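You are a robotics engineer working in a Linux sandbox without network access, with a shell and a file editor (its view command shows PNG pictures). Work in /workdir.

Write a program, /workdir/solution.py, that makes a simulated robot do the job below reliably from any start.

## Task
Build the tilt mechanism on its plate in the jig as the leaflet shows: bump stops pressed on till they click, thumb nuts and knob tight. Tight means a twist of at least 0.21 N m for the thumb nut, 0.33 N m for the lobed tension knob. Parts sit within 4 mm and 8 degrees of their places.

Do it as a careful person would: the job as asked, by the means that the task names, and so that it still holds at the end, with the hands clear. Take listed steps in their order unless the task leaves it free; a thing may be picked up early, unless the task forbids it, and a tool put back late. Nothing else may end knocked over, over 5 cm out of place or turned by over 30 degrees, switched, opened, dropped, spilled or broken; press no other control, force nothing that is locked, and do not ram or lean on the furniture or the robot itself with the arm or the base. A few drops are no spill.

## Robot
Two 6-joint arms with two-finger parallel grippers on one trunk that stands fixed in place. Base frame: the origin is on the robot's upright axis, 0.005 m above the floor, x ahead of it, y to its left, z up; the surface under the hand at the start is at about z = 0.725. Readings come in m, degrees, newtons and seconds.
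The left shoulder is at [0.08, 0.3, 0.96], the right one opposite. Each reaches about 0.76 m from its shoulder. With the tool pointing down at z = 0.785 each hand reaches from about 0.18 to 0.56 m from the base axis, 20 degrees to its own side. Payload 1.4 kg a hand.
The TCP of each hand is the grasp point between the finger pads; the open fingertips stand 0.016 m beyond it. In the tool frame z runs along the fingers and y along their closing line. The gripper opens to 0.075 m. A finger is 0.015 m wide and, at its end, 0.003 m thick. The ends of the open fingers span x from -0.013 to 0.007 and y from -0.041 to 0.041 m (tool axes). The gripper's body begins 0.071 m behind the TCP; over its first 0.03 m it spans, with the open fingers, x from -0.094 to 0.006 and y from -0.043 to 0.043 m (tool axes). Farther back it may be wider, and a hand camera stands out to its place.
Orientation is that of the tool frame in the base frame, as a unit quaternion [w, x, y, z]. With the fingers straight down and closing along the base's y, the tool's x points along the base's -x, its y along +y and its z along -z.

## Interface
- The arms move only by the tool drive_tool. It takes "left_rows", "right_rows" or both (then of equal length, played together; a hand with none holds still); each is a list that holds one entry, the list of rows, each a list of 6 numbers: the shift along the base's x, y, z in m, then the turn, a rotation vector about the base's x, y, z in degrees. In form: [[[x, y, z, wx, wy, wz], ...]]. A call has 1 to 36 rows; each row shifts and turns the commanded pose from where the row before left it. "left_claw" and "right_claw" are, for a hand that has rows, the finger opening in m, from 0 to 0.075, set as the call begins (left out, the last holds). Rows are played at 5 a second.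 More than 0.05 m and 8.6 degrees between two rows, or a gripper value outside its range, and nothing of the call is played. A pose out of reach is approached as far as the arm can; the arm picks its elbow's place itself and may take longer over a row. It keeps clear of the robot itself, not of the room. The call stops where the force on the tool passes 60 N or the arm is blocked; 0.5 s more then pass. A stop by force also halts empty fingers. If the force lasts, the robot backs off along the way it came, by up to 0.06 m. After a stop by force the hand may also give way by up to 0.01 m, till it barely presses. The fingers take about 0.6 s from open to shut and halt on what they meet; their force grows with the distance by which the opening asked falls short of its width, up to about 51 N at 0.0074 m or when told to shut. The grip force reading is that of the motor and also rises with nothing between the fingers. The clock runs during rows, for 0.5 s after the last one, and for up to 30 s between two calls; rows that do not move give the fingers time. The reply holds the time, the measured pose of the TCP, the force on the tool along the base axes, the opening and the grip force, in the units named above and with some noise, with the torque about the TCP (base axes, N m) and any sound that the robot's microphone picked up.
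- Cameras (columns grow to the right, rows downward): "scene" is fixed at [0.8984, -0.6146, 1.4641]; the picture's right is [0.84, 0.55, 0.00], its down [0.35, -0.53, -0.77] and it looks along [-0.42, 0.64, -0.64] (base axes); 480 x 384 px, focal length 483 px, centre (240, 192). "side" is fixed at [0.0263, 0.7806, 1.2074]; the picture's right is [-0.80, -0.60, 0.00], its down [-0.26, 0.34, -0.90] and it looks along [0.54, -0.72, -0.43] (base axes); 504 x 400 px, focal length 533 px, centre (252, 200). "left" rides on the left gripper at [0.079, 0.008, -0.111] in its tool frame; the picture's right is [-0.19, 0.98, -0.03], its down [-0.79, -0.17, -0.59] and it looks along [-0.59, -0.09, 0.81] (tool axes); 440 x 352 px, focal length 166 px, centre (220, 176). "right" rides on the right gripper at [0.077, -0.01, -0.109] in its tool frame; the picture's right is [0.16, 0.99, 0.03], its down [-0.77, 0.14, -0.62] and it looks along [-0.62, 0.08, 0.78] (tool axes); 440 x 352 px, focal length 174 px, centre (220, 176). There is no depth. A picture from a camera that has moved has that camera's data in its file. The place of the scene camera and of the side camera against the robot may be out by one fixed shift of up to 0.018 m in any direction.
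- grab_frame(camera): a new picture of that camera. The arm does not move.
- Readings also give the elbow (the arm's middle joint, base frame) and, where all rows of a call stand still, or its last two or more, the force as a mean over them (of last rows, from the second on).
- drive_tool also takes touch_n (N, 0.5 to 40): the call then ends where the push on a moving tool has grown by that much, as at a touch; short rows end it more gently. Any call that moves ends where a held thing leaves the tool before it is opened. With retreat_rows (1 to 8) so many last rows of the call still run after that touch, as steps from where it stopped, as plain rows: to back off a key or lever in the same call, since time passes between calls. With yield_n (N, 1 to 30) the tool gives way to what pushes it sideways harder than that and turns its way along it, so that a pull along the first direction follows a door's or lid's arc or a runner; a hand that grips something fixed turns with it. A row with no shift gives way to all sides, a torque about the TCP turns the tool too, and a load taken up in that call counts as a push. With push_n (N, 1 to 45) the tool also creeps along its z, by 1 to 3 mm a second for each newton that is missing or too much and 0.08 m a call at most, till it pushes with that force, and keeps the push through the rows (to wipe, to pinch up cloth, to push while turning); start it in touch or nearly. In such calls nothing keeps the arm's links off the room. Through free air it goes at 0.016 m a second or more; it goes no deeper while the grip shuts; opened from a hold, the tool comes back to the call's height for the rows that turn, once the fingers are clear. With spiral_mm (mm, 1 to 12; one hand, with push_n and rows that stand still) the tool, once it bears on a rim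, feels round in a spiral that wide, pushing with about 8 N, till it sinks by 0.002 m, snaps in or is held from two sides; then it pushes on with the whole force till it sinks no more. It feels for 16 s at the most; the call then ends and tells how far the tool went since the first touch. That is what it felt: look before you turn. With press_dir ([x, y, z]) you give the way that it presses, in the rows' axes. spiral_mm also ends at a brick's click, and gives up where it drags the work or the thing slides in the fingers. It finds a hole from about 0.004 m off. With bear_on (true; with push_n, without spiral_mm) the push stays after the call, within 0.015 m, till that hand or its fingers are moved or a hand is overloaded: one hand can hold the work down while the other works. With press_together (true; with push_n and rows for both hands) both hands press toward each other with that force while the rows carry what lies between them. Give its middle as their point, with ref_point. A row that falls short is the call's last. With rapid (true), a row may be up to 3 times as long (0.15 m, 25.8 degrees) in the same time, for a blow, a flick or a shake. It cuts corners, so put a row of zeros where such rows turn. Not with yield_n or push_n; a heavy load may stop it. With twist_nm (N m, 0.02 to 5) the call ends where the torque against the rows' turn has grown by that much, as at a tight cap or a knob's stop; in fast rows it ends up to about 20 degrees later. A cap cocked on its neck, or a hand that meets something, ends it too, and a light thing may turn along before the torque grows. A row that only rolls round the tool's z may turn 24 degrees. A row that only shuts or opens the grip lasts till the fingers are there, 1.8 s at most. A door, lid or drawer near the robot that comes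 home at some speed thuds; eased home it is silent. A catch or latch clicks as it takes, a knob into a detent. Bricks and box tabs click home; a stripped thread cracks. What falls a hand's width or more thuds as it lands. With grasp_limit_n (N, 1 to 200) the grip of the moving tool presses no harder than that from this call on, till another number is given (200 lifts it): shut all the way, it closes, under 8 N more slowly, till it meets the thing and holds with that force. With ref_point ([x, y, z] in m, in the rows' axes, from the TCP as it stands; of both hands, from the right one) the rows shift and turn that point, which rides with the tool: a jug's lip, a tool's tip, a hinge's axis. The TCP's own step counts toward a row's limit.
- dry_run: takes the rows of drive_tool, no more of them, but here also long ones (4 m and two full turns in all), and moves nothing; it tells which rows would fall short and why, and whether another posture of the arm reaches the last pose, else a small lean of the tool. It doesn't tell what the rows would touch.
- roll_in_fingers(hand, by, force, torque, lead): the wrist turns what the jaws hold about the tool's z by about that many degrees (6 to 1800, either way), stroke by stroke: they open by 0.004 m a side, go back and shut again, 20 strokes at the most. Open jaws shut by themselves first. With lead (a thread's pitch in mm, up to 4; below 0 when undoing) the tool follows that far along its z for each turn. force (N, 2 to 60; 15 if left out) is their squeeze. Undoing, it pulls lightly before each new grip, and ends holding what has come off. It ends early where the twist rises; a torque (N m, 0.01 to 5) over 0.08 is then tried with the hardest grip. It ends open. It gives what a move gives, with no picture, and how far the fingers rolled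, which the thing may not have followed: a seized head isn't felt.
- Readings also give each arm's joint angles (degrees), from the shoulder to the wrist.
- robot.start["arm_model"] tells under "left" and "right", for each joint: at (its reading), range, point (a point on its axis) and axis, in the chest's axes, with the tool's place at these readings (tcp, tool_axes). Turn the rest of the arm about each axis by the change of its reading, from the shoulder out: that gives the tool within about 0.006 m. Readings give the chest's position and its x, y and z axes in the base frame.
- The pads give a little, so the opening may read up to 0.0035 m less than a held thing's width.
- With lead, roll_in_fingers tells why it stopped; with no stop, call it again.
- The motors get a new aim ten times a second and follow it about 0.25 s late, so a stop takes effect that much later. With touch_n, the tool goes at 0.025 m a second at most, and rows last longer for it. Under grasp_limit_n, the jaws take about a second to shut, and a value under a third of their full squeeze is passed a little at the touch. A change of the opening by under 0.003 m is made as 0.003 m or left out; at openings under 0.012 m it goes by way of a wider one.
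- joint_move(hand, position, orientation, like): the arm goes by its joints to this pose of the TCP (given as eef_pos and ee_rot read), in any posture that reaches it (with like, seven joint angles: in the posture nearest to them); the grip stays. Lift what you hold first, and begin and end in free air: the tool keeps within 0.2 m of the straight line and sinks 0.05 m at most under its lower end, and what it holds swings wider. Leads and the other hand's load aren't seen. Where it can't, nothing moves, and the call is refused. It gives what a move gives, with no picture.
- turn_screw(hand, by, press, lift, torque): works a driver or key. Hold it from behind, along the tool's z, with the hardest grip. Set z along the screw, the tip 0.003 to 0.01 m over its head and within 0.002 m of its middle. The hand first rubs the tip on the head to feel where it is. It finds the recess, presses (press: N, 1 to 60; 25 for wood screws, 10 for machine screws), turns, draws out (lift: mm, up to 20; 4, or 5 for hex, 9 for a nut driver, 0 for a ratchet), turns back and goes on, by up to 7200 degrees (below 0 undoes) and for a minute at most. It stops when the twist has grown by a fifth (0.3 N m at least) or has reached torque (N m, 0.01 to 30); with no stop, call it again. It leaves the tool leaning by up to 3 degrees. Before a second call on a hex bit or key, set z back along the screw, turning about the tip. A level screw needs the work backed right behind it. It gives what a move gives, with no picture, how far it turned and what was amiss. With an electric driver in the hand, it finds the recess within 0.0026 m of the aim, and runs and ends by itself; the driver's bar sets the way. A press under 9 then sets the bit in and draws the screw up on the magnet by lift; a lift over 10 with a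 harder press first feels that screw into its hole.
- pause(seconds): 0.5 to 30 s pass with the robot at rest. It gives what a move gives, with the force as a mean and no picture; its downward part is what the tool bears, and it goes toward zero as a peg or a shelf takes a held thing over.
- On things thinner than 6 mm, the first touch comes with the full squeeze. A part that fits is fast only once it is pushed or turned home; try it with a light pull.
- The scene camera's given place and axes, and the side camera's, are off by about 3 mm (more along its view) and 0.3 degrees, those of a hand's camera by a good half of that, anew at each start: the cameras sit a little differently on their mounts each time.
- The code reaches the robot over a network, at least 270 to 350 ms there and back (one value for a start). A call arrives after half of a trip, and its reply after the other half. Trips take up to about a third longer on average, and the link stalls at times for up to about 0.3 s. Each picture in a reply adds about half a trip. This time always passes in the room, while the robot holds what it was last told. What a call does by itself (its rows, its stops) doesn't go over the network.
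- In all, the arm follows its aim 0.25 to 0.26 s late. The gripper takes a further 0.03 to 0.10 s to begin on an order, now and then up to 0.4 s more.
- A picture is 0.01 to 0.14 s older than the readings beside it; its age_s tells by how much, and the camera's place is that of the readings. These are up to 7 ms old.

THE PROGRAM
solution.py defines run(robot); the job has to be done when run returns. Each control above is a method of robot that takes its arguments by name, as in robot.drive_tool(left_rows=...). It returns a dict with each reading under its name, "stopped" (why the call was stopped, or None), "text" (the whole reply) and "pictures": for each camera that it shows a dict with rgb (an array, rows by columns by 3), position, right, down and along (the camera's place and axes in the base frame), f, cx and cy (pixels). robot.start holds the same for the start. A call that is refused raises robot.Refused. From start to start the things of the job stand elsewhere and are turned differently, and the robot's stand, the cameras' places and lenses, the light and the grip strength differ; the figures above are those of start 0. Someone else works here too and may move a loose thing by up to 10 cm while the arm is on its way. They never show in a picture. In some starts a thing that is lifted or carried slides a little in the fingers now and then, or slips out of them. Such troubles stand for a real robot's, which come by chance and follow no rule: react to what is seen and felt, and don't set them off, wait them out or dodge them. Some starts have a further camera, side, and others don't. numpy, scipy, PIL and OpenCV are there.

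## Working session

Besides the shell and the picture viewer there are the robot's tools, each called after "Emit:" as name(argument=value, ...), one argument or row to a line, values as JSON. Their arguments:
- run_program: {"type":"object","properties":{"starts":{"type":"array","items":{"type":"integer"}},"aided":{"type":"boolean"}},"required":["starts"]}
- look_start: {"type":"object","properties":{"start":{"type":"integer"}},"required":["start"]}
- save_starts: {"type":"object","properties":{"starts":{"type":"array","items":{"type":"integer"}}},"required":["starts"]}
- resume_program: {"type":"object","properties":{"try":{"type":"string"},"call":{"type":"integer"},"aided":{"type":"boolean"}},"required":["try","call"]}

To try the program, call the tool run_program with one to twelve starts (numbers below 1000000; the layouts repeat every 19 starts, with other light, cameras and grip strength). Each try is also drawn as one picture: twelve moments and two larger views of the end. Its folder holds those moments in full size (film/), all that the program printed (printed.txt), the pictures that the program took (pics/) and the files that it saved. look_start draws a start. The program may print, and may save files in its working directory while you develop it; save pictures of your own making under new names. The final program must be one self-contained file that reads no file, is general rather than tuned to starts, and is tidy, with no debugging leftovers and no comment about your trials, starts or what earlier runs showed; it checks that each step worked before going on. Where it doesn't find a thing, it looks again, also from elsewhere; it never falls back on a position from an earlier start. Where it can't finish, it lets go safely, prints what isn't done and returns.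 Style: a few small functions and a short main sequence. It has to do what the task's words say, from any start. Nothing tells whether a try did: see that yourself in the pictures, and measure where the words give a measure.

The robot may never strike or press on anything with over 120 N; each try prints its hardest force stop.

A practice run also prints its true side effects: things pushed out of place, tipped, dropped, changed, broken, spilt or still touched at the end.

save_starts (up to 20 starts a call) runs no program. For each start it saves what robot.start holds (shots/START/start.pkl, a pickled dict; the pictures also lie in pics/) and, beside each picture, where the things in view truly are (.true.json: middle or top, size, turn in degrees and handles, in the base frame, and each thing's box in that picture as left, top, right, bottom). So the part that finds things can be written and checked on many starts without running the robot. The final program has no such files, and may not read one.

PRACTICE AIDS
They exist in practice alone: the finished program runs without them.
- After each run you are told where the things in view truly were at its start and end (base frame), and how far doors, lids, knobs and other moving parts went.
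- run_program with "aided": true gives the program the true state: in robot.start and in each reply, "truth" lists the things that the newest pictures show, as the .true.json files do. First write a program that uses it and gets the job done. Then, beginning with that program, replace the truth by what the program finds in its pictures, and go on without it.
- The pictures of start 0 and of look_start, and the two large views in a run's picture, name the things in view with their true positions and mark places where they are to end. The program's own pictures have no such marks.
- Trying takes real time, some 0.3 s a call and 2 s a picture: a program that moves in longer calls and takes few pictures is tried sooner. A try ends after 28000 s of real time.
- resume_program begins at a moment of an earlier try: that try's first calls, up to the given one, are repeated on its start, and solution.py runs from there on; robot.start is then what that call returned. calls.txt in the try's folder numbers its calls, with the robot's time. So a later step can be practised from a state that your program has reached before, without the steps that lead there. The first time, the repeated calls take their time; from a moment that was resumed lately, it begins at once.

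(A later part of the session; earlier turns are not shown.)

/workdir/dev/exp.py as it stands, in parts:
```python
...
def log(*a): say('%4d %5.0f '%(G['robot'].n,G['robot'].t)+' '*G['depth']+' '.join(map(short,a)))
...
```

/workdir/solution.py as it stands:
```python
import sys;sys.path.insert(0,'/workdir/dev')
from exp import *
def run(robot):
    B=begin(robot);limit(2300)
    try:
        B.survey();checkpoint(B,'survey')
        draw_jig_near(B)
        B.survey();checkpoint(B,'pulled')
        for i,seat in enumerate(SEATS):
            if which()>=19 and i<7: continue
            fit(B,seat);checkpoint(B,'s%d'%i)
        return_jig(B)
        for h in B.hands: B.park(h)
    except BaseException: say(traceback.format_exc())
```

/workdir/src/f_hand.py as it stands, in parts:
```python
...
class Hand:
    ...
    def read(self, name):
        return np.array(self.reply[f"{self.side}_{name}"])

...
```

Emit:
run_program(
  starts=[0,3,4,7,10,18,21,25,27,30],
)

```text
start 0: the program ran to its end; ended at 425 s after 208 calls; force stops 0; side effects: none; picture: runs/013_start0/film.png
truly, at the start (base frame, m): saddle bush middle [0.404, 0.287, 0.736], turned 99.0 degrees; saddle bush middle [0.613, 0.298, 0.748], turned 118.0 degrees; pivot pin middle [0.484, 0.367, 0.756], turned -86.0 degrees; small spring middle [0.414, 0.116, 0.733], turned 56.0 degrees; height lever rod middle [0.547, 0.428, 0.756], turned -86.0 degrees; spacer sleeve middle [0.539, 0.275, 0.752], turned 7.0 degrees; spacer sleeve middle [0.512, 0.227, 0.752], turned 34.0 degrees; spacer sleeve middle [0.614, 0.24, 0.752], turned 105.0 degrees; spacer sleeve middle [0.662, 0.148, 0.752], turned 53.0 degrees; mechanism cover middle [0.562, -0.205, 0.764], turned 79.0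 degrees; tension spring middle [0.713, -0.093, 0.757], turned 16.0 degrees; thrust disc middle [0.65, -0.146, 0.747], turned -86.0 degrees; bump stop middle [0.483, 0.219, 0.745], turned -157.0 degrees; bump stop middle [0.431, 0.075, 0.745], turned -132.0 degrees; thumb nut middle [0.431, -0.151, 0.732], turned -64.0 degrees; thumb nut middle [0.444, -0.073, 0.744], turned 139.0 degrees
truly, at the end (base frame, m): saddle bush middle [0.262, 0.258, 0.736], turned 94.0 degrees; saddle bush middle [0.475, 0.208, 0.748], turned 118.0 degrees; pivot pin middle [0.346, 0.278, 0.756], turned -86.0 degrees; small spring middle [0.296, 0.213, 0.745], turned 80.0 degrees; height lever rod middle [0.409, 0.339, 0.756], turned -86.0 degrees; spacer sleeve middle [0.4, 0.185, 0.752], turned 7.0 degrees; spacer sleeve middle [0.372, 0.138, 0.752], turned 33.0 degrees; spacer sleeve middle [0.475, 0.15, 0.752], turned 105.0 degrees; spacer sleeve middle [0.522, 0.058, 0.752], turned 53.0 degrees; mechanism cover middle [0.418, -0.294, 0.764], turned 79.0 degrees; tension spring middle [0.57, -0.184, 0.757], turned 16.0 degrees; thrust disc middle [0.506, -0.236, 0.747], turned -86.0 degrees; bump stop middle [0.301, 0.153, 0.747], turned -120.0 degrees; bump stop middle [0.265, 0.108, 0.733], turned 172.0 degrees; thumb nut middle [0.331, -0.329, 0.744], turned -86.0 degrees; thumb nut middle [0.302, -0.161, 0.744], turned 139.0 degrees

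start 3: the program ran to its end; ended at 1508 s after 688 calls; force stops 1, the hardest at 60 N; side effects: tm nut2 is still touched; picture: runs/013_start3/film.png
truly, at the start (base frame, m): saddle bush middle [0.481, 0.227, 0.746], turned -160.0 degrees; saddle bush middle [0.403, 0.153, 0.746], turned 166.0 degrees; pivot pin middle [0.481, 0.326, 0.753], turned 88.0 degrees; small spring middle [0.683, 0.346, 0.742], turned -148.0 degrees; height lever rod middle [0.549, 0.381, 0.753], turned -92.0 degrees; spacer sleeve middle [0.672, 0.288, 0.749], turned 96.0 degrees; spacer sleeve middle [0.553, 0.236, 0.749], turned 38.0 degrees; spacer sleeve middle [0.638, 0.173, 0.749], turned -70.0 degrees; spacer sleeve middle [0.634, 0.082, 0.749], turned -102.0 degrees; mechanism cover middle [0.508, -0.223, 0.761], turned 88.0 degrees; tension spring middle [0.67, -0.126, 0.754], turned 106.0 degrees; thrust disc middle [0.594, -0.196, 0.745], turned -92.0 degrees; bump stop middle [0.377, 0.197, 0.733], turned -169.0 degrees; bump stop middle [0.422, 0.261, 0.743], turned 134.0 degrees; thumb nut middle [0.4, 0.004, 0.741], turned 102.0 degrees; thumb nut middle [0.38, -0.127, 0.729], turned -12.0 degrees
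truly, at the end (base frame, m): saddle bush middle [0.373, 0.0, 0.751], turned 96.0 degrees; saddle bush middle [0.431, 0.007, 0.751], turned -84.0 degrees; pivot pin middle [0.403, 0.004, 0.755], turned 96.0 degrees; small spring middle [0.399, 0.031, 0.746], turned 8.0 degrees; height lever rod middle [0.446, 0.048, 0.755], turned -84.0 degrees; spacer sleeve middle [0.422, 0.088, 0.753], turned -48.0 degrees; spacer sleeve middle [0.438, -0.075, 0.753], turned -130.0 degrees; spacer sleeve middle [0.384, -0.081, 0.753], turned 90.0 degrees; spacer sleeve middle [0.367, 0.083, 0.753], turned 26.0 degrees; mechanism cover middle [0.403, 0.004, 0.783], turned -85.0 degrees; tension spring middle [0.581, -0.14, 0.754], turned 114.0 degrees; thrust disc middle [0.515, -0.22, 0.745], turned -84.0 degrees; bump stop middle [0.435, -0.028, 0.749], turned -121.0 degrees; bump stop middle [0.377, -0.034, 0.749], turned 53.0 degrees; thumb nut middle [0.421, 0.088, 0.783], turned 76.0 degrees; thumb nut middle [0.367, 0.082, 0.78], turned -111.0 degrees

start 4: the program ran to its end; ended at 1473 s after 679 calls; force stops 0; side effects: tm spacer1 is still touched; picture: runs/013_start4/film.png
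truly, at the start (base frame, m): saddle bush middle [0.427, 0.203, 0.752], turned 29.0 degrees; saddle bush middle [0.403, 0.155, 0.752], turned -93.0 degrees; pivot pin middle [0.471, 0.299, 0.76], turned -90.0 degrees; small spring middle [0.407, 0.086, 0.749], turned 146.0 degrees; height lever rod middle [0.536, 0.356, 0.76], turned -90.0 degrees; spacer sleeve middle [0.377, 0.238, 0.745], turned 29.0 degrees; spacer sleeve middle [0.531, 0.187, 0.756], turned -46.0 degrees; spacer sleeve middle [0.66, 0.183, 0.756], turned 113.0 degrees; spacer sleeve middle [0.621, -0.055, 0.756], turned 167.0 degrees; mechanism cover middle [0.494, -0.239, 0.768], turned 96.0 degrees; tension spring middle [0.646, 0.08, 0.761], turned -90.0 degrees; thrust disc middle [0.598, -0.219, 0.751], turned -90.0 degrees; bump stop middle [0.442, 0.152, 0.749], turned 155.0 degrees; bump stop middle [0.628, 0.268, 0.749], turned 146.0 degrees; thumb nut middle [0.399, -0.161, 0.748], turned 67.0 degrees; thumb nut middle [0.384, -0.032, 0.739], turned -150.0 degrees
truly, at the end (base frame, m): saddle bush middle [0.378, 0.011, 0.758], turned 80.0 degrees; saddle bush middle [0.402, 0.059, 0.751], turned 78.0 degrees; pivot pin middle [0.408, 0.005, 0.76], turned -100.0 degrees; small spring middle [0.411, 0.033, 0.753], turned -179.0 degrees; height lever rod middle [0.46, 0.037, 0.762], turned -100.0 degrees; spacer sleeve middle [0.366, -0.07, 0.76], turned 64.0 degrees; spacer sleeve middle [0.394, 0.092, 0.76], turned -174.0 degrees; spacer sleeve middle [0.584, 0.147, 0.756], turned 103.0 degrees; spacer sleeve middle [0.419, -0.079, 0.76], turned 39.0 degrees; mechanism cover middle [0.347, -0.24, 0.768], turned 86.0 degrees; tension spring middle [0.349, 0.2, 0.761], turned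 -112.0 degrees; thrust disc middle [0.453, -0.239, 0.751], turned -100.0 degrees; bump stop middle [0.429, -0.034, 0.756], turned -147.0 degrees; bump stop middle [0.372, -0.024, 0.756], turned 61.0 degrees; thumb nut middle [0.267, -0.147, 0.748], turned 58.0 degrees; thumb nut middle [0.309, -0.008, 0.748], turned -69.0 degrees

start 7: the program ran to its end; ended at 988 s after 445 calls; force stops 0; side effects: none; picture: runs/013_start7/film.png
truly, at the start (base frame, m): saddle bush middle [0.395, -0.236, 0.743], turned 43.0 degrees; saddle bush middle [0.371, -0.007, 0.731], turned -42.0 degrees; pivot pin middle [0.485, 0.171, 0.75], turned -96.0 degrees; height lever rod middle [0.554, 0.218, 0.75], turned -96.0 degrees; spacer sleeve middle [0.65, 0.147, 0.746], turned -159.0 degrees; spacer sleeve middle [0.47, 0.063, 0.746], turned -50.0 degrees; spacer sleeve middle [0.669, -0.139, 0.735], turned -154.0 degrees; spacer sleeve middle [0.685, 0.038, 0.735], turned 178.0 degrees; mechanism cover middle [0.46, -0.37, 0.755], turned -34.0 degrees; tension spring middle [0.655, -0.007, 0.751], turned 105.0 degrees; thrust disc middle [0.555, -0.336, 0.742], turned -96.0 degrees; bump stop middle [0.389, 0.074, 0.732], turned 177.0 degrees; bump stop middle [0.659, 0.192, 0.74], turned 131.0 degrees; thumb nut middle [0.358, -0.142, 0.727], turned -123.0 degrees; thumb nut middle [0.351, -0.202, 0.727], turned -32.0 degrees; thumb nut middle [0.211, -0.4, 0.727], turned 1.0 degrees
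truly, at the end (base frame, m): saddle bush middle [0.428, 0.006, 0.748], turned 83.0 degrees; saddle bush middle [0.372, 0.013, 0.748], turned -97.0 degrees; pivot pin middle [0.402, 0.009, 0.752], turned -98.0 degrees; small spring middle [0.696, 0.199, 0.727], turned 160.0 degrees; height lever rod middle [0.467, 0.33, 0.75], turned -97.0 degrees; spacer sleeve middle [0.562, 0.257, 0.746], turned -161.0 degrees; spacer sleeve middle [0.38, 0.178, 0.746], turned -51.0 degrees; spacer sleeve middle [0.669, -0.139, 0.735], turned -154.0 degrees; spacer sleeve middle [0.685, 0.038, 0.735], turned 178.0 degrees; mechanism cover middle [0.36, -0.255, 0.755], turned -36.0 degrees; tension spring middle [0.563, 0.103, 0.751], turned 104.0 degrees; thrust disc middle [0.455, -0.223, 0.742], turned -97.0 degrees; bump stop middle [0.368, -0.021, 0.747], turned -50.0 degrees; bump stop middle [0.424, -0.027, 0.747], turned -148.0 degrees; thumb nut middle [0.272, -0.308, 0.738], turned -101.0 degrees; thumb nut middle [0.325, -0.343, 0.738], turned -4.0 degrees

start 10: the program ran to its end; ended at 936 s after 457 calls; force stops 1, the hardest at 60 N; side effects: none; picture: runs/013_start10/film.png
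truly, at the start (base frame, m): saddle bush middle [0.564, 0.186, 0.753], turned 153.0 degrees; saddle bush middle [0.43, 0.0, 0.745], turned -170.0 degrees; pivot pin middle [0.49, 0.309, 0.76], turned -85.0 degrees; small spring middle [0.636, 0.332, 0.749], turned 135.0 degrees; height lever rod middle [0.547, 0.368, 0.76], turned -85.0 degrees; spacer sleeve middle [0.497, 0.263, 0.756], turned 77.0 degrees; spacer sleeve middle [0.624, 0.273, 0.756], turned 4.0 degrees; spacer sleeve middle [0.665, 0.231, 0.756], turned 78.0 degrees; spacer sleeve middle [0.668, -0.012, 0.756], turned 53.0 degrees; mechanism cover middle [0.551, -0.207, 0.768], turned 101.0 degrees; tension spring middle [0.719, -0.097, 0.761], turned 24.0 degrees; thrust disc middle [0.656, -0.172, 0.752], turned -85.0 degrees; bump stop middle [0.442, 0.163, 0.75], turned -109.0 degrees; bump stop middle [0.466, 0.245, 0.75], turned 108.0 degrees; thumb nut middle [0.445, 0.077, 0.748], turned 76.0 degrees; thumb nut middle [0.444, -0.171, 0.737], turned 96.0 degrees
truly, at the end (base frame, m): saddle bush middle [0.43, 0.016, 0.756], turned -86.0 degrees; saddle bush middle [0.304, 0.179, 0.754], turned 153.0 degrees; pivot pin middle [0.346, 0.281, 0.76], turned -86.0 degrees; small spring middle [0.493, 0.302, 0.749], turned 134.0 degrees; height lever rod middle [0.404, 0.34, 0.76], turned -86.0 degrees; spacer sleeve middle [0.353, 0.235, 0.756], turned 76.0 degrees; spacer sleeve middle [0.479, 0.243, 0.756], turned 3.0 degrees; spacer sleeve middle [0.519, 0.2, 0.756], turned 77.0 degrees; spacer sleeve middle [0.517, -0.043, 0.756], turned 52.0 degrees; mechanism cover middle [0.397, -0.235, 0.768], turned 100.0 degrees; tension spring middle [0.567, -0.129, 0.761], turned 23.0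 degrees; thrust disc middle [0.503, -0.203, 0.752], turned -86.0 degrees; bump stop middle [0.433, -0.018, 0.756], turned 25.0 degrees; bump stop middle [0.377, -0.022, 0.756], turned 174.0 degrees; thumb nut middle [0.297, 0.05, 0.748], turned 75.0 degrees; thumb nut middle [0.34, -0.322, 0.748], turned 107.0 degrees

start 18: the program ran to its end; ended at 1246 s after 610 calls; force stops 0; side effects: none; picture: runs/013_start18/film.png
truly, at the start (base frame, m): saddle bush middle [0.342, 0.045, 0.749], turned -104.0 degrees; saddle bush middle [0.376, -0.141, 0.76], turned -137.0 degrees; pivot pin middle [0.457, 0.231, 0.768], turned -91.0 degrees; small spring middle [0.642, 0.178, 0.756], turned -108.0 degrees; height lever rod middle [0.525, 0.287, 0.768], turned -91.0 degrees; spacer sleeve middle [0.491, 0.081, 0.764], turned -58.0 degrees; spacer sleeve middle [0.52, 0.217, 0.764], turned 172.0 degrees; spacer sleeve middle [0.674, -0.108, 0.752], turned 31.0 degrees; spacer sleeve middle [0.596, 0.045, 0.764], turned -102.0 degrees; mechanism cover middle [0.476, -0.308, 0.776], turned 66.0 degrees; tension spring middle [0.63, -0.068, 0.769], turned 4.0 degrees; thrust disc middle [0.574, -0.294, 0.759], turned -91.0 degrees; bump stop middle [0.61, 0.191, 0.757], turned 97.0 degrees; bump stop middle [0.387, 0.132, 0.757], turned -128.0 degrees; thumb nut middle [0.356, -0.192, 0.744], turned -154.0 degrees; thumb nut middle [0.393, -0.25, 0.755], turned -161.0 degrees
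truly, at the end (base frame, m): saddle bush middle [0.352, -0.001, 0.764], turned -96.0 degrees; saddle bush middle [0.41, -0.007, 0.765], turned -96.0 degrees; pivot pin middle [0.382, -0.004, 0.768], turned -96.0 degrees; small spring middle [0.384, 0.023, 0.76], turned -157.0 degrees; height lever rod middle [0.434, 0.03, 0.77], turned -96.0 degrees; spacer sleeve middle [0.345, -0.083, 0.768], turned -90.0 degrees; spacer sleeve middle [0.363, 0.081, 0.768], turned -154.0 degrees; spacer sleeve middle [0.674, -0.108, 0.752], turned 31.0 degrees; spacer sleeve middle [0.4, -0.089, 0.768], turned 56.0 degrees; mechanism cover middle [0.347, -0.254, 0.776], turned 61.0 degrees; tension spring middle [0.52, -0.027, 0.769], turned -1.0 degrees; thrust disc middle [0.445, -0.247, 0.759], turned -96.0 degrees; bump stop middle [0.407, -0.042, 0.763], turned -15.0 degrees; bump stop middle [0.348, -0.036, 0.763], turned 75.0 degrees; thumb nut middle [0.29, -0.001, 0.755], turned 148.0 degrees; thumb nut middle [0.268, -0.189, 0.755], turned -166.0 degrees

start 21: the program ran to its end; ended at 1461 s after 635 calls; force stops 0; side effects: tm nut0 is still touched; picture: runs/013_start21/film.png
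truly, at the start (base frame, m): saddle bush middle [0.415, -0.102, 0.761], turned -108.0 degrees; saddle bush middle [0.594, 0.381, 0.761], turned 106.0 degrees; pivot pin middle [0.441, 0.36, 0.769], turned 95.0 degrees; small spring middle [0.492, 0.25, 0.758], turned -90.0 degrees; height lever rod middle [0.503, 0.424, 0.769], turned -85.0 degrees; spacer sleeve middle [0.642, 0.345, 0.765], turned 101.0 degrees; spacer sleeve middle [0.436, 0.218, 0.765], turned -143.0 degrees; spacer sleeve middle [0.621, 0.255, 0.765], turned 67.0 degrees; spacer sleeve middle [0.639, 0.065, 0.765], turned -145.0 degrees; mechanism cover middle [0.527, -0.216, 0.777], turned 89.0 degrees; tension spring middle [0.645, 0.002, 0.77], turned -180.0 degrees; thrust disc middle [0.617, -0.153, 0.76], turned -85.0 degrees; bump stop middle [0.398, 0.038, 0.758], turned 106.0 degrees; bump stop middle [0.441, 0.271, 0.758], turned 28.0 degrees; thumb nut middle [0.625, -0.244, 0.757], turned -23.0 degrees; thumb nut middle [0.396, -0.154, 0.745], turned 55.0 degrees
truly, at the end (base frame, m): saddle bush middle [0.323, -0.202, 0.761], turned -100.0 degrees; saddle bush middle [0.437, 0.301, 0.761], turned 114.0 degrees; pivot pin middle [0.288, 0.26, 0.769], turned 103.0 degrees; small spring middle [0.353, 0.158, 0.758], turned -83.0 degrees; height lever rod middle [0.341, 0.331, 0.769], turned -77.0 degrees; spacer sleeve middle [0.399, 0.075, 0.769], turned 152.0 degrees; spacer sleeve middle [0.435, -0.088, 0.769], turned 20.0 degrees; spacer sleeve middle [0.344, 0.063, 0.769], turned 86.0 degrees; spacer sleeve middle [0.38, -0.101, 0.769], turned -122.0 degrees; mechanism cover middle [0.39, -0.012, 0.799], turned -77.0 degrees; tension spring middle [0.537, -0.068,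 0.77], turned -172.0 degrees; thrust disc middle [0.53, -0.225, 0.76], turned -77.0 degrees; bump stop middle [0.283, -0.061, 0.758], turned 173.0 degrees; bump stop middle [0.295, 0.187, 0.758], turned 119.0 degrees; thumb nut middle [0.344, 0.062, 0.796], turned -93.0 degrees; thumb nut middle [0.398, 0.075, 0.794], turned 147.0 degrees

start 25: the program ran to its end; ended at 1316 s after 602 calls; force stops 0; side effects: tm nut0 is still touched; picture: runs/013_start25/film.png
truly, at the start (base frame, m): saddle bush middle [0.64, 0.251, 0.758], turned -172.0 degrees; saddle bush middle [0.554, 0.21, 0.758], turned -155.0 degrees; pivot pin middle [0.467, 0.295, 0.766], turned -87.0 degrees; small spring middle [0.414, 0.079, 0.754], turned 49.0 degrees; height lever rod middle [0.53, 0.355, 0.766], turned -87.0 degrees; spacer sleeve middle [0.528, 0.164, 0.762], turned -139.0 degrees; spacer sleeve middle [0.416, 0.215, 0.762], turned -55.0 degrees; spacer sleeve middle [0.621, 0.204, 0.762], turned 35.0 degrees; spacer sleeve middle [0.646, 0.178, 0.762], turned 143.0 degrees; mechanism cover middle [0.525, -0.236, 0.773], turned 95.0 degrees; tension spring middle [0.681, 0.088, 0.767], turned 172.0 degrees; thrust disc middle [0.624, -0.214, 0.757], turned -87.0 degrees; bump stop middle [0.406, 0.16, 0.755], turned 142.0 degrees; bump stop middle [0.666, 0.29, 0.755], turned -163.0 degrees; thumb nut middle [0.444, -0.18, 0.753], turned -3.0 degrees; thumb nut middle [0.418, -0.106, 0.753], turned 141.0 degrees
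truly, at the end (base frame, m): saddle bush middle [0.523, 0.231, 0.758], turned -175.0 degrees; saddle bush middle [0.435, 0.196, 0.758], turned -159.0 degrees; pivot pin middle [0.354, 0.287, 0.766], turned -91.0 degrees; small spring middle [0.286, 0.074, 0.754], turned 45.0 degrees; height lever rod middle [0.421, 0.342, 0.766], turned -91.0 degrees; spacer sleeve middle [0.362, -0.08, 0.766], turned -8.0 degrees; spacer sleeve middle [0.364, 0.083, 0.766], turned -154.0 degrees; spacer sleeve middle [0.418, 0.083, 0.766], turned 39.0 degrees; spacer sleeve middle [0.417, -0.081, 0.766], turned -60.0 degrees; mechanism cover middle [0.39, 0.002, 0.795], turned -91.0 degrees; tension spring middle [0.553, 0.066, 0.767], turned 168.0 degrees; thrust disc middle [0.476, -0.231, 0.757], turned -91.0 degrees; bump stop middle [0.281, 0.156, 0.755], turned -138.0 degrees; bump stop middle [0.545, 0.271, 0.755], turned 107.0 degrees; thumb nut middle [0.364, 0.084, 0.794], turned -50.0 degrees; thumb nut middle [0.418, 0.083, 0.79], turned -118.0 degrees

start 27: the program ran to its end; ended at 1311 s after 579 calls; force stops 0; side effects: none; picture: runs/013_start27/film.png
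truly, at the start (base frame, m): saddle bush middle [0.686, 0.198, 0.759], turned 73.0 degrees; saddle bush middle [0.565, 0.167, 0.759], turned 55.0 degrees; pivot pin middle [0.494, 0.227, 0.766], turned 83.0 degrees; small spring middle [0.588, 0.195, 0.755], turned -179.0 degrees; height lever rod middle [0.565, 0.274, 0.766], turned -97.0 degrees; spacer sleeve middle [0.474, 0.083, 0.762], turned -154.0 degrees; spacer sleeve middle [0.609, 0.21, 0.762], turned 150.0 degrees; spacer sleeve middle [0.677, 0.106, 0.762], turned -20.0 degrees; spacer sleeve middle [0.651, 0.077, 0.762], turned -121.0 degrees; mechanism cover middle [0.469, -0.278, 0.774], turned 81.0 degrees; tension spring middle [0.62, -0.038, 0.767], turned -129.0 degrees; thrust disc middle [0.557, -0.289, 0.758], turned -97.0 degrees; bump stop middle [0.374, -0.004, 0.744], turned -60.0 degrees; bump stop middle [0.711, 0.151, 0.744], turned 33.0 degrees; thumb nut middle [0.379, -0.188, 0.754], turned -173.0 degrees; thumb nut middle [0.383, -0.1, 0.754], turned -122.0 degrees
truly, at the end (base frame, m): saddle bush middle [0.619, 0.216, 0.759], turned 64.0 degrees; saddle bush middle [0.494, 0.203, 0.759], turned 47.0 degrees; pivot pin middle [0.433, 0.272, 0.766], turned 75.0 degrees; small spring middle [0.521, 0.227, 0.755], turned 173.0 degrees; height lever rod middle [0.51, 0.308, 0.766], turned -105.0 degrees; spacer sleeve middle [0.351, -0.074, 0.766], turned -176.0 degrees; spacer sleeve middle [0.444, 0.065, 0.766], turned -70.0 degrees; spacer sleeve middle [0.393, 0.079, 0.766], turned 35.0 degrees; spacer sleeve middle [0.402, -0.089, 0.766], turned -144.0 degrees; mechanism cover middle [0.397, -0.006, 0.795], turned -106.0 degrees; tension spring middle [0.518, -0.009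, 0.767], turned -138.0 degrees; thrust disc middle [0.419, -0.247, 0.758], turned -105.0 degrees; bump stop middle [0.253, 0.019, 0.744], turned -107.0 degrees; bump stop middle [0.711, 0.151, 0.744], turned 33.0 degrees; thumb nut middle [0.393, 0.079, 0.795], turned 6.0 degrees; thumb nut middle [0.444, 0.065, 0.794], turned -39.0 degrees

start 30: the program ran to its end; ended at 1539 s after 800 calls; force stops 0; side effects: none; picture: runs/013_start30/film.png
truly, at the start (base frame, m): saddle bush middle [0.678, 0.283, 0.75], turned 78.0 degrees; saddle bush middle [0.395, 0.137, 0.75], turned 51.0 degrees; pivot pin middle [0.47, 0.362, 0.758], turned 90.0 degrees; small spring middle [0.414, 0.212, 0.747], turned 20.0 degrees; height lever rod middle [0.536, 0.418, 0.758], turned -90.0 degrees; spacer sleeve middle [0.652, 0.328, 0.754], turned -148.0 degrees; spacer sleeve middle [0.546, 0.241, 0.754], turned 0.0 degrees; spacer sleeve middle [0.635, 0.169, 0.754], turned -73.0 degrees; spacer sleeve middle [0.65, -0.071, 0.754], turned -135.0 degrees; mechanism cover middle [0.515, -0.166, 0.766], turned -112.0 degrees; tension spring middle [0.625, 0.21, 0.759], turned 158.0 degrees; thrust disc middle [0.597, -0.158, 0.749], turned 117.0 degrees; bump stop middle [0.379, 0.183, 0.735], turned -32.0 degrees; bump stop middle [0.45, 0.259, 0.747], turned -152.0 degrees; thumb nut middle [0.392, -0.061, 0.746], turned -173.0 degrees; thumb nut middle [0.437, -0.16, 0.746], turned -143.0 degrees
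truly, at the end (base frame, m): saddle bush middle [0.521, 0.239, 0.75], turned 90.0 degrees; saddle bush middle [0.274, 0.039, 0.75], turned 63.0 degrees; pivot pin middle [0.302, 0.274, 0.758], turned 102.0 degrees; small spring middle [0.276, 0.116, 0.747], turned 32.0 degrees; height lever rod middle [0.355, 0.343, 0.758], turned -78.0 degrees; spacer sleeve middle [0.408, 0.087, 0.758], turned 84.0 degrees; spacer sleeve middle [0.355, 0.076, 0.758], turned 28.0 degrees; spacer sleeve middle [0.441, -0.074, 0.758], turned 133.0 degrees; spacer sleeve middle [0.387, -0.084, 0.758], turned 118.0 degrees; mechanism cover middle [0.452, -0.233, 0.766], turned -100.0 degrees; tension spring middle [0.484, 0.156, 0.759], turned 170.0 degrees; thrust disc middle [0.531, -0.21, 0.749], turned 128.0 degrees; bump stop middle [0.23, 0.064, 0.735], turned 30.0 degrees; bump stop middle [0.266, 0.179, 0.75], turned 140.0 degrees; thumb nut middle [0.311, -0.156, 0.746], turned -161.0 degrees; thumb nut middle [0.375, -0.244, 0.746], turned -131.0 degrees
```

```bash
cd /workdir; cp solution.py dev/main_013.py; cat > dev/sm <<'E'
#!/usr/bin/env python3
"summary of runs: sm 013 [starts]"
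import sys,glob,re
for d in sorted(glob.glob(f'/workdir/runs/{sys.argv[1]}_*'),key=lambda d:int(re.findall(r'start(\d+)',d)[0])):
    if sys.argv[2:] and re.findall(r'start(\d+)',d)[0] not in sys.argv[2:]: continue
    o=[];last=None;L=open(d+'/log.txt').read().strip().split('\n')
    for l in L:
        w=l.split()
        if 'checkpoint' in l and w[0].isdigit(): o.append(f'{w[4]}@{w[0]}');cpu=' '.join(w[5:])
        elif 'FAILED' in l and (w[0],w[5:])!=last: o.append(f'[{w[0]} '+' '.join(w[6:])+']');last=w[0],w[5:]
        elif '> survey' in l: o.append('S')
        elif '> set_aside' in l: o.append('a')
        elif 'Way(none)' in l and o[-1:]!=['NONE']: o.append('NONE')
        elif 'left the tool' in l: o.append(f'SLIP@{w[0]}')
        elif 'thud' in l or 'crack' in l: o.append(f'{w[-1].upper()}@{w[0]}')
    print(d.split('/')[-1],' '.join(o),'|',cpu,'|',L[-1][:100],'\n')
E
chmod +x dev/sm; dev/sm 013
```

```text
013_start0 S survey@54 [56 thumb nut is not where it was] a a a [112 bump stop is not where it was] [115 small spring lies otherwise than thought] a S pulled@206 [208 bump stop lies otherwise than thought] NONE [208 bump stop could not be fitted] | cpu 59 rss 296 | a_geometry.Failed: a bump stop could not be fitted 

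013_start3 S survey@54 a a a a S pulled@198 s0@222 s1@249 s2@278 a s3@320 s4@342 s5@365 a s6@404 s7@426 s8@449 s9@476 s10@497 s11@523 s12@571 s13@669 | cpu 76 rss 278 | exp.TimeUp 

013_start4 S survey@54 a a a a a S pulled@210 s0@241 s1@263 s2@286 s3@308 s4@330 s5@413 a [517 height lever rod does not go on] s6@614 s7@634 s8@657 | cpu 87 rss 295 | exp.TimeUp 

013_start7 S survey@54 a a a a a a [162 bump stop lies otherwise than thought] NONE S pulled@245 s0@279 a s1@329 s2@350 a s3@424 s4@445 NONE [445 small spring could not be fitted] | cpu 80 rss 279 | a_geometry.Failed: a small spring could not be fitted 

013_start10 S survey@54 a a a a a S pulled@213 s0@235 s1@256 s2@279 a a a a a a a a a a [457 saddle bush could not be fitted] | cpu 64 rss 292 | a_geometry.Failed: a saddle bush could not be fitted 

013_start18 S survey@54 a a a a a a NONE S pulled@246 s0@303 s1@330 s2@363 s3@387 s4@408 s5@430 s6@452 s7@496 s8@526 s9@554 [557 spacer sleeve is not where it was] S NONE [610 spacer sleeve could not be fitted] | cpu 81 rss 274 | a_geometry.Failed: a spacer sleeve could not be fitted 

013_start21 S survey@54 a a [96 bump stop is not between the fingers] [105 bump stop is not between the fingers] [113 bump stop is not between the fingers] [122 bump stop is not between the fingers] [130 bump stop is not between the fingers] [139 bump stop is not between the fingers] [149 bump stop is not between the fingers] [157 bump stop is not between the fingers] [160 bump stop lies otherwise than thought] [167 bump stop is not between the fingers] [175 bump stop is not between the fingers] [183 bump stop is not between the fingers] NONE S pulled@262 s7@289 s8@311 s9@333 s10@362 s11@389 a s12@532 | cpu 89 rss 282 | exp.TimeUp 

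013_start25 S survey@54 a [82 bump stop is not between the fingers] [92 bump stop is not between the fingers] [100 bump stop is not between the fingers] [108 bump stop is not between the fingers] [118 bump stop is not between the fingers] [126 bump stop is not between the fingers] [136 bump stop is not between the fingers] [146 bump stop is not between the fingers] [155 bump stop is not between the fingers] [164 bump stop is not between the fingers] [174 bump stop is not between the fingers] [182 bump stop is not between the fingers] S pulled@262 s7@282 s8@312 s9@362 s10@391 s11@417 s12@524 | cpu 77 rss 281 | exp.TimeUp 

013_start27 S survey@54 a [81 bump stop is not between the fingers] [91 bump stop is not between the fingers] NONE S pulled@167 s7@187 s8@209 s9@290 s10@315 s11@342 s12@408 s13@459 | cpu 73 rss 289 | exp.TimeUp 

013_start30 S survey@54 a a a NONE S pulled@179 s7@200 s8@221 s9@243 s10@270 S S S S S S S S S S [800 mechanism cover could not be fitted] | cpu 65 rss 271 | a_geometry.Failed: a mechanism cover could not be fitted 
```

```bash
cd /workdir && ls runs/013_start3/pics/*.png | wc -l; W=215 dev/lg 013_start3 497 575 "look|< twist"
```

```text
181
 497 1023 < move_part True
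 497 1023 < fit (sleeve[28 88 19] t0 h-150 s0.36 [0.18 0.03 1.47 -0.36 -0.52 0.12])
 497 1023 > fit Seat(mechanism cover [0 4 34])
 497 1023 > move_part cover[1.9 -265.1 27.1] t0 h-180 s0.76 Seat(mechanism cover [0 4 34])
 497 1023 < plan (Way(right c0.0 w38 at[2 -293 37] lean-0 hd-48 ->[0 4 34] t0) True)
 497 1023 > take Way(right c0.0 w38 at[2 -293 37] lean-0 hd-48 ->[0 4 34] t0) cover[1.9 -265.1 27.1] t0 h-180 s0.76
 498 1028 l cross 17r [-83.7 446.3 191.4] err [2.5 0.6 -1.9 -0.1 0.3 -0.7] F [3 1 0] gap 38.2 left joints allow a turn about the tool's z of: [120.0, -120.0]
 499 1032 r glide 15r [3.7 -293.1 78.5] err [1.7 0 1.5 -0.2 -0.1 0.3] F [4 -1 -1] gap 62.2 right joints allow a turn about the tool's z of: [80.0, -160.0]
 500 1032 < locate (0.76 [2 -265 12.4] t0.1)
 501 1035 r glide 10r [0 -293.2 40.8] err [-2 -0.1 -2.3 0.1 0.2 -0.1] F [-1 -1 0] gap 62.2 right joints allow a turn about the tool's z of: [80.0, -160.0]
 503 1038 r glide 7r [2.2 -293.1 36] err [0.1 0 -1 0.1 0.2 -0.1] F [0 1 0] gap 62.2 right joints allow a turn about the tool's z of: [80.0, -160.0]
 504 1040 r go 5r [2.7 -293.4 37.1] err [0.5 -0.4 0.1 0 0.1 -0.1] F [-1 1 -0] gap 36.6 right joints allow a turn about the tool's z of: [80.0, -160.0]
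 505 1040 < feel_hold (0.75 0.53 [-0.02 -0.09 0.41 0.19 -0.05 -0.06])
 506 1043 r glide 11r [0.3 -295.5 52.6] err [-2.3 -1.9 -9.9 -0.9 0.8 0] F [0 -1 -4] gap 36.6 part [-0.6 -267.4 27.2] t1.2 right joints allow a turn about the tool's z of: [80.0, -160.0]
 506 1043 > insert Way(right c0.0 w38 at[2 -293 37] lean-0 hd-48 ->[0 4 34] t0) Seat(mechanism cover [0 4 34])
 507 1051 r glide 34r [-6.2 34.7 128.5] err [-5.7 2.2 -7.5 0.7 2.3 -0.3] F [-2 -3 -5] gap 36.6 part [-6.8 6.5 103.1] t2.4 right joints allow a turn about the tool's z of: [60.0, -20.0]
 507 1051 > slide_on right Seat(mechanism cover [0 4 34]) [0 4 34] t0.0
 508 1051 < feel_hold (0.75 0.55 [-0.14 -0.05 -0.22 -0.01 -0.39 0])
 509 1054 r glide 7r [-2.9 32.3 123.8] err [-2.3 -0.2 -2.8 0.5 0.4 0.1] F [2 4 -2] gap 36.6 part [-2.5 4 98.9] t0.6 right joints allow a turn about the tool's z of: [80.0, -20.0]
 510 1056 r glide 7r [-2.4 31.2 125.4] err [-1.9 -1.3 -1.2 -0.1 0.7 0] F [1 0 -3] gap 36.6 part [-2.2 2.7 100.8] t0.7 right joints allow a turn about the tool's z of: [70.0, -20.0]
 511 1058 r glide 7r [-1.5 33 126.8] err [-1 0.5 0.1 0.3 0.1 -0.1] F [-2 -3 -4] gap 36.6 part [-1.1 4.7 102] t0.3 right joints allow a turn about the tool's z of: [70.0, -20.0]
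 512 1061 r land 9r [-0.9 31.2 116.4] err [-0.4 -1.3 -2.2 0.1 -0.1 0] F [-5 -7 -5] gap 36.6 part [-0.3 2.7 91.8] t0.1 right joints allow a turn about the tool's z of: [210.0, -20.0]
 512 1061 > lower_cover right Seat(mechanism cover [0 4 34])
 513 1064 r land 12r [-1.1 32 78.7] err [-0.6 -0.5 0.1 -0.2 0.1 0.1] F [-2 -2 -4] gap 36.6 part [-0.6 3.4 54.2] t0.2 right joints allow a turn about the tool's z of: [210.0, -20.0]
 514 1064 < feel_hold (0.73 0.54 [0.07 0.09 -0.06 -0.31 0.9 0.3])
 515 1066 r land 4r [-1.3 32.3 77.7] err [-0.8 0 0.7 -0.2 -0.3 -0.1] F [-5 -6 -4] gap 36.6 part [-0.7 3.9 52.8] t0.4 right joints allow a turn about the tool's z of: [210.0, -20.0]
 516 1070 r land 11r [-0.5 31.7 62.7] err [0 -0.5 -1.3 0 0 0.2] F [3 4 -4] gap 36.6 part [0.1 3.5 37.7] t0.0 right joints allow a turn about the tool's z of: [210.0, -20.0]
 517 1072 r land 6r [1.5 32.1 59.1] err [2 -0.1 5.1 -0.3 -0.4 0] F [-5 -6 -2] gap 36.6 part [2.2 3.8 34.3] t0.5 right joints allow a turn about the tool's z of: [210.0, -20.0]
 518 1072 < feel_hold (0.65 0.53 [-0.84 -0.02 -0.36 0.18 -0.08 0.12])
 518 1072 > let_go right 38
 519 1073 r go 1r [-0.1 34.5 60.4] err [-0.7 1.7 2.5 -0.1 -0.1 0.1] F [6 8 -4] gap 36.6 right joints allow a turn about the tool's z of: [210.0, -20.0]
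 520 1075 r go 3r [4.6 33 63.6] err [3.9 0.3 5.7 -0.5 -0.9 -0.1] F [0 2 -2] gap 45.8 right joints allow a turn about the tool's z of: [210.0, -20.0]
 521 1078 r land 9r [6.3 34.4 99.4] err [5.7 1.6 15.5 0.2 -2.2 0.2] F [0 -1 0] gap 45.8 right joints allow a turn about the tool's z of: [210.0, -20.0]
 522 1079 r go 1r [3.9 33.8 109.5] err [3.2 1 10.6 -0.1 -1.6 0.2] F [-4 -6 -1] gap 62.2 right joints allow a turn about the tool's z of: [210.0, -20.0]
 523 1079 < move_part True
 523 1079 < fit (cover[0 4 49] t0 h0 s0.72 [0.88 0.87 0.07 0 -0.07 0.04])
 523 1079 > fit Seat(thumb nut [28 88 38])
 523 1079 > move_part nut[-113.5 -35.7 6.4] t2 h-1 s0.80 Seat(thumb nut [28 88 38])
 523 1079 < plan (Way(left c0.3 w22 at[-114 -36 19] lean-0 hd-156 ->[28 88 38] t0) True)
 523 1079 > take Way(left c0.3 w22 at[-114 -36 19] lean-0 hd-156 ->[28 88 38] t0) nut[-113.5 -35.7 6.4] t2 h-1 s0.80
 524 1086 r cross 26r [-176 -430.2 200.1] err [2.4 -5.7 6.7 -2.1 -0.5 0.2] F [6 -2 1] gap 62.2 right joints allow a turn about the tool's z of: [130.0, -120.0]
 525 1094 l glide 33r [-115.2 -37.8 58.8] err [-1.7 -1.9 -0.1 -0.5 -0.4 0] F [1 -1 0] gap 46.3 left joints allow a turn about the tool's z of: [30.0, -210.0]
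 526 1094 < locate (0.67 [-113.2 -36.2 0] t1.2)
 527 1097 l glide 10r [-113.9 -34.3 25.2] err [-0.5 1.9 0.3 0 0.1 0] F [-3 5 0] gap 46.3 left joints allow a turn about the tool's z of: [30.0, -210.0]
 529 1100 l glide 7r [-112.3 -35.9 17.4] err [1 0.2 -1.5 0.1 0.3 0] F [-2 2 0] gap 46.3 left joints allow a turn about the tool's z of: [30.0, -210.0]
 530 1102 l glide 7r [-113.9 -37.5 19.3] err [-0.6 -1.4 0.4 0 0.1 -0.1] F [4 -5 -2] gap 46.3 left joints allow a turn about the tool's z of: [30.0, -210.0]
 531 1104 l glide 7r [-112.6 -36.2 19.2] err [0.7 -0.1 0.3 0 -0.2 0.2] F [1 -2 -1] gap 46.3 left joints allow a turn about the tool's z of: [30.0, -210.0]
 532 1106 l go 5r [-112.8 -36.1 18.9] err [0.4 0 0 0.1 -0.1 0.2] F [0 -1 0] gap 20.6 left joints allow a turn about the tool's z of: [30.0, -210.0]
 533 1106 < feel_hold (0.55 0.62 [-0.12 0.03 0.04 -0.04 1.28 0])
 534 1110 l glide 11r [-112.8 -33.7 43.7] err [-0.1 2.2 -0.5 0.1 0 0.1] F [0 0 -1] gap 20.6 part [-113.1 -33.8 25.1] t2.0 left joints allow a turn about the tool's z of: [30.0, -210.0]
 534 1110 > insert Way(left c0.3 w22 at[-114 -36 19] lean-0 hd-156 ->[28 88 38] t0) Seat(thumb nut [28 88 38])
 536 1120 l glide 42r [28 86.7 76.5] err [0.2 -0.3 -1 -0.3 0.7 -0.1] F [-2 1 -1] gap 20.5 part [28 87.6 58] t0.8 left joints allow a turn about the tool's z of: [230.0, 0.0]
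 536 1120 > start_thread left Seat(thumb nut [28 88 38]) [28 88 38] t0.0 
 537 1120 < feel_hold (0.47 0.52 [-0.17 0.03 -0.45 -0.03 -0.29 0])
 538 1122 l glide 7r [29.7 86.9 69.8] err [1.9 0 1.7 -0.3 0.2 0] F [-1 0 -1] gap 20.5 part [29.9 87.9 51.7] t0.4 left joints allow a turn about the tool's z of: [230.0, 0.0]
 539 1125 l glide 7r [27.4 88.2 68.5] err [-0.4 1.2 0.3 0.1 0.1 0] F [0 0 -1] gap 20.5 part [27.5 89.3 50.3] t0.1 left joints allow a turn about the tool's z of: [240.0, 0.0]
 540 1127 l glide 7r [28.7 86.6 68.5] err [0.9 -0.4 0.4 -0.1 0.2 -0.1] F [-1 1 0] gap 20.5 part [28.8 87.6 50.4] t0.2 left joints allow a turn about the tool's z of: [240.0, 0.0]
 541 1130 l land 9r [27.3 86.8 63] err [-0.5 -0.1 2.9 -0.2 0 0.3] F [1 0 1] gap 20.5 part [27.5 87.8 44.9] t0.2 left joints allow a turn about the tool's z of: [240.0, 0.0]
 542 1133 l press5 11r [28.4 86.9 63.4] err [0.5 -0.1 3.2 -0.1 0.2 0.2] F [6 -1 -0] gap 20.5 part [28.5 87.9 45.2] t0.2 left joints allow a turn about the tool's z of: [240.0, 0.0]
 543 1141 l twist 34r [28.5 88.2 62.2] err [-0.5 -0.3 0.4 0 -0.5 0.7] F [6 -4 2] gap 20.4 Tz 0.11 part [27.7 87.7 44.1] t0.5 left joints allow a turn about the tool's z of: [0.0, -240.0]
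 544 1142 l land 4r [28.5 88.3 62.3] err [-0.4 -0.2 0.5 0 -0.6 0.4] F [-1 0 0] gap 20.4 part [27.7 87.8 44.2] t0.6 left joints allow a turn about the tool's z of: [0.0, -240.0]
 545 1145 l land 8r [28.4 89 63.3] err [-0.6 0.5 -9.5 0.2 -0.3 0.2] F [3 -1 -5] gap 20.4 part [27.5 88.6 45.2] t0.4 left joints allow a turn about the tool's z of: [0.0, -240.0]
 546 1146 l go 3r [28.8 88.2 62.3] err [-0.2 -0.2 -1 0 -0.5 0.2] F [2 -1 1] gap 20.4 part [28 87.8 44.2] t0.5 left joints allow a turn about the tool's z of: [0.0, -240.0]
 546 1146 < start_thread True
 546 1146 > tighten left Seat(thumb nut [28 88 38]) 
 547 1148 l go 3r [28.1 89.2 62.6] err [-0.9 0.8 -0.7 0.1 -0.3 0.2] F [0 0 -1] gap 32.6 left joints allow a turn about the tool's z of: [0.0, -240.0]
 548 1156 l twist 34r [29.3 87.6 55.3] err [1.3 -0.4 -1.7 0 0.3 -0.1] F [6 -3 -3] gap 32.6 Tz -0.08 left joints allow a turn about the tool's z of: [230.0, 0.0]
 549 1157 l glide 7r [29.9 86.9 58.8] err [1.9 -1.1 1.8 -0.4 -0.2 0] F [0 -1 1] gap 32.6 stopped in row 2 (left hand): the force on the tool passed its limit at 60 N (the readings are from after the stop); the comma
 550 1159 l glide 7r [28.1 87.9 56.4] err [0.1 -0.1 -0.6 0.5 0.1 0.2] F [0 0 1] gap 32.6 left joints allow a turn about the tool's z of: [230.0, 0.0] stops so far: 1, the hardest at 60 N
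 551 1161 l go 4r [27.9 87.9 56.4] err [-0.1 -0.1 -0.6 0.5 -0.1 0] F [-1 0 0] gap 19.4 left joints allow a turn about the tool's z of: [230.0, 0.0] stops so far: 1, the hardest at 60 N
 553 1164 l twist 8r [28.2 88 56.1] err [0.2 0 -0.9 0.4 -0.5 0.5] F [-1 1 0] gap 19.4 Tz 0.07 left joints allow a turn about the tool's z of: [190.0, -40.0] stops so far: 1, the hardest at 60 N
 554 1166 l twist 8r [28.2 88.1 55.8] err [0.2 0.1 -1.2 0.2 -0.6 0.5] F [-5 4 0] gap 19.4 Tz 0.10 left joints allow a turn about the tool's z of: [150.0, -90.0] stops so far: 1, the hardest at 60 N
 555 1168 l twist 8r [27.6 87.6 55.8] err [-0.4 -0.4 -1.2 -0.2 -0.5 0.6] F [-1 0 0] gap 19.4 Tz 0.06 left joints allow a turn about the tool's z of: [110.0, -130.0] stops so far: 1, the hardest at 60 N
 556 1171 l twist 7r [27.5 87 55.4] err [-0.5 -1 -1.6 -0.4 -0.4 0.7] F [0 0 1] gap 19.4 Tz 0.11 left joints allow a turn about the tool's z of: [70.0, -160.0] stops so far: 1, the hardest at 60 N
 557 1173 l twist 7r [27.7 87.4 55.7] err [-0.3 -0.6 -1.3 -0.8 -0.2 0.1] F [-1 0 1] gap 19.4 Tz 0.05 left joints allow a turn about the tool's z of: [40.0, -200.0] stops so far: 1, the hardest at 60 N
 558 1175 l twist 7r [27.7 88.4 55.5] err [-0.3 0.4 -1.5 -0.6 -0.3 0.4] F [-3 3 1] gap 19.4 Tz 0.02 left joints allow a turn about the tool's z of: [0.0, -240.0] stops so far: 1, the hardest at 60 N
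 559 1177 l go 3r [27.8 87.9 55.7] err [-0.2 -0.1 -1.3 -0.6 -0.3 0.3] F [2 -1 1] gap 32.7 left joints allow a turn about the tool's z of: [0.0, -240.0] stops so far: 1, the hardest at 60 N
 560 1185 l twist 34r [26.3 84.2 54.9] err [-1.7 -3.8 -2.1 -0.1 0.2 -0.5] F [2 -2 0] gap 32.7 Tz -0.06 left joints allow a turn about the tool's z of: [230.0, 0.0] stops so far: 1, the hardest at 60 N
 561 1187 l glide 7r [26.8 87.1 55] err [-1.2 -0.9 -2 0.3 0.5 0] F [0 1 0] gap 32.7 left joints allow a turn about the tool's z of: [230.0, 0.0] stops so far: 1, the hardest at 60 N
 562 1188 l go 4r [28.3 87.1 55] err [0.3 -0.9 -2 0.1 0.1 0] F [2 -2 0] gap 20.1 left joints allow a turn about the tool's z of: [230.0, 0.0] stops so far: 1, the hardest at 60 N
 563 1191 l twist 8r [26.8 87.5 54.6] err [-1.2 -0.5 -2.4 -0.1 -0.2 0.7] F [-2 1 -0] gap 20.0 Tz 0.04 left joints allow a turn about the tool's z of: [190.0, -40.0] stops so far: 1, the hardest at 60 N
 564 1193 l twist 8r [26.1 87.8 54.2] err [-1.9 -0.2 -2.8 -0.2 -0.1 1.6] F [-2 1 -0] gap 20.0 Tz 0.17 left joints allow a turn about the tool's z of: [150.0, -90.0] stops so far: 1, the hardest at 60 N
 565 1196 l twist 8r [26.6 88.9 54.6] err [-1.4 0.9 -2.4 -0.3 -0.2 1.7] F [1 1 0] gap 19.9 Tz 0.21 left joints allow a turn about the tool's z of: [110.0, -130.0] stops so far: 1, the hardest at 60 N
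 566 1198 l twist 7r [27.8 89.4 54.8] err [-0.2 1.4 -2.2 -0.8 -0.2 2.4] F [3 -1 1] gap 19.9 Tz 0.32 left joints allow a turn about the tool's z of: [70.0, -160.0] stops so far: 1, the hardest at 60 N
 566 1198 > let_go left 22
 567 1199 l go 1r [27.9 89.9 54.9] err [0.1 0.5 1.1 -0.7 -0.4 0.3] F [9 -5 0] gap 19.9 left joints allow a turn about the tool's z of: [70.0, -160.0] stops so far: 1, the hardest at 60 N
 568 1201 l go 3r [29.6 89.5 55] err [1.8 0.1 1.2 -0.5 -0.9 0] F [1 0 1] gap 30.1 left joints allow a turn about the tool's z of: [70.0, -160.0] stops so far: 1, the hardest at 60 N
 569 1203 l land 9r [27.8 90.3 77.5] err [0 0.9 -2.3 -0.3 -0.8 -0.2] F [-1 1 -1] gap 30.1 left joints allow a turn about the tool's z of: [70.0, -160.0] stops so far: 1, the hardest at 60 N
 570 1205 l go 1r [26.4 90.9 89] err [-1.4 1.6 -5.8 -0.1 -0.8 -0.2] F [0 0 -0] gap 46.4 left joints allow a turn about the tool's z of: [70.0, -160.0] stops so far: 1, the hardest at 60 N
 571 1205 < move_part True
 571 1205 < fit (nut[28 88 44.5] t0 h-128 s0.64 [0.07 -0.69 3.59 -0.37 -1.18 -2.38])
 571 1205 > fit Seat(thumb nut [-28 88 38])
 571 1205 > move_part nut[-92.5 -154.4 6.2] t1 h2 s0.83 Seat(thumb nut [-28 88 38])
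 571 1205 < plan (Way(left c1.5 w22 at[-93 -154 19] lean-0 hd-168 ->[-28 88 38] t0) True)
 571 1205 > take Way(left c1.5 w22 at[-93 -154 19] lean-0 hd-168 ->[-28 88 38] t0) nut[-92.5 -154.4 6.2] t1 h2 s0.83
 572 1211 l glide 20r [-92.5 -156.5 59.5] err [0 -2 0.8 -1.3 -0.2 -0.1] F [-4 6 -0] gap 46.4 left joints allow a turn about the tool's z of: [20.0, -10.0] stops so far: 1, the hardest at 60 N
 573 1211 < locate (0.61 [-92.8 -154.8 -0.3] t1.1)
 574 1214 l glide 10r [-92.9 -152.6 18.9] err [0 2.3 -5.8 0.3 0.2 -0.1] F [3 -8 -1] gap 46.4 left joints allow a turn about the tool's z of: [20.0, -10.0] stops so far: 1, the hardest at 60 N
```

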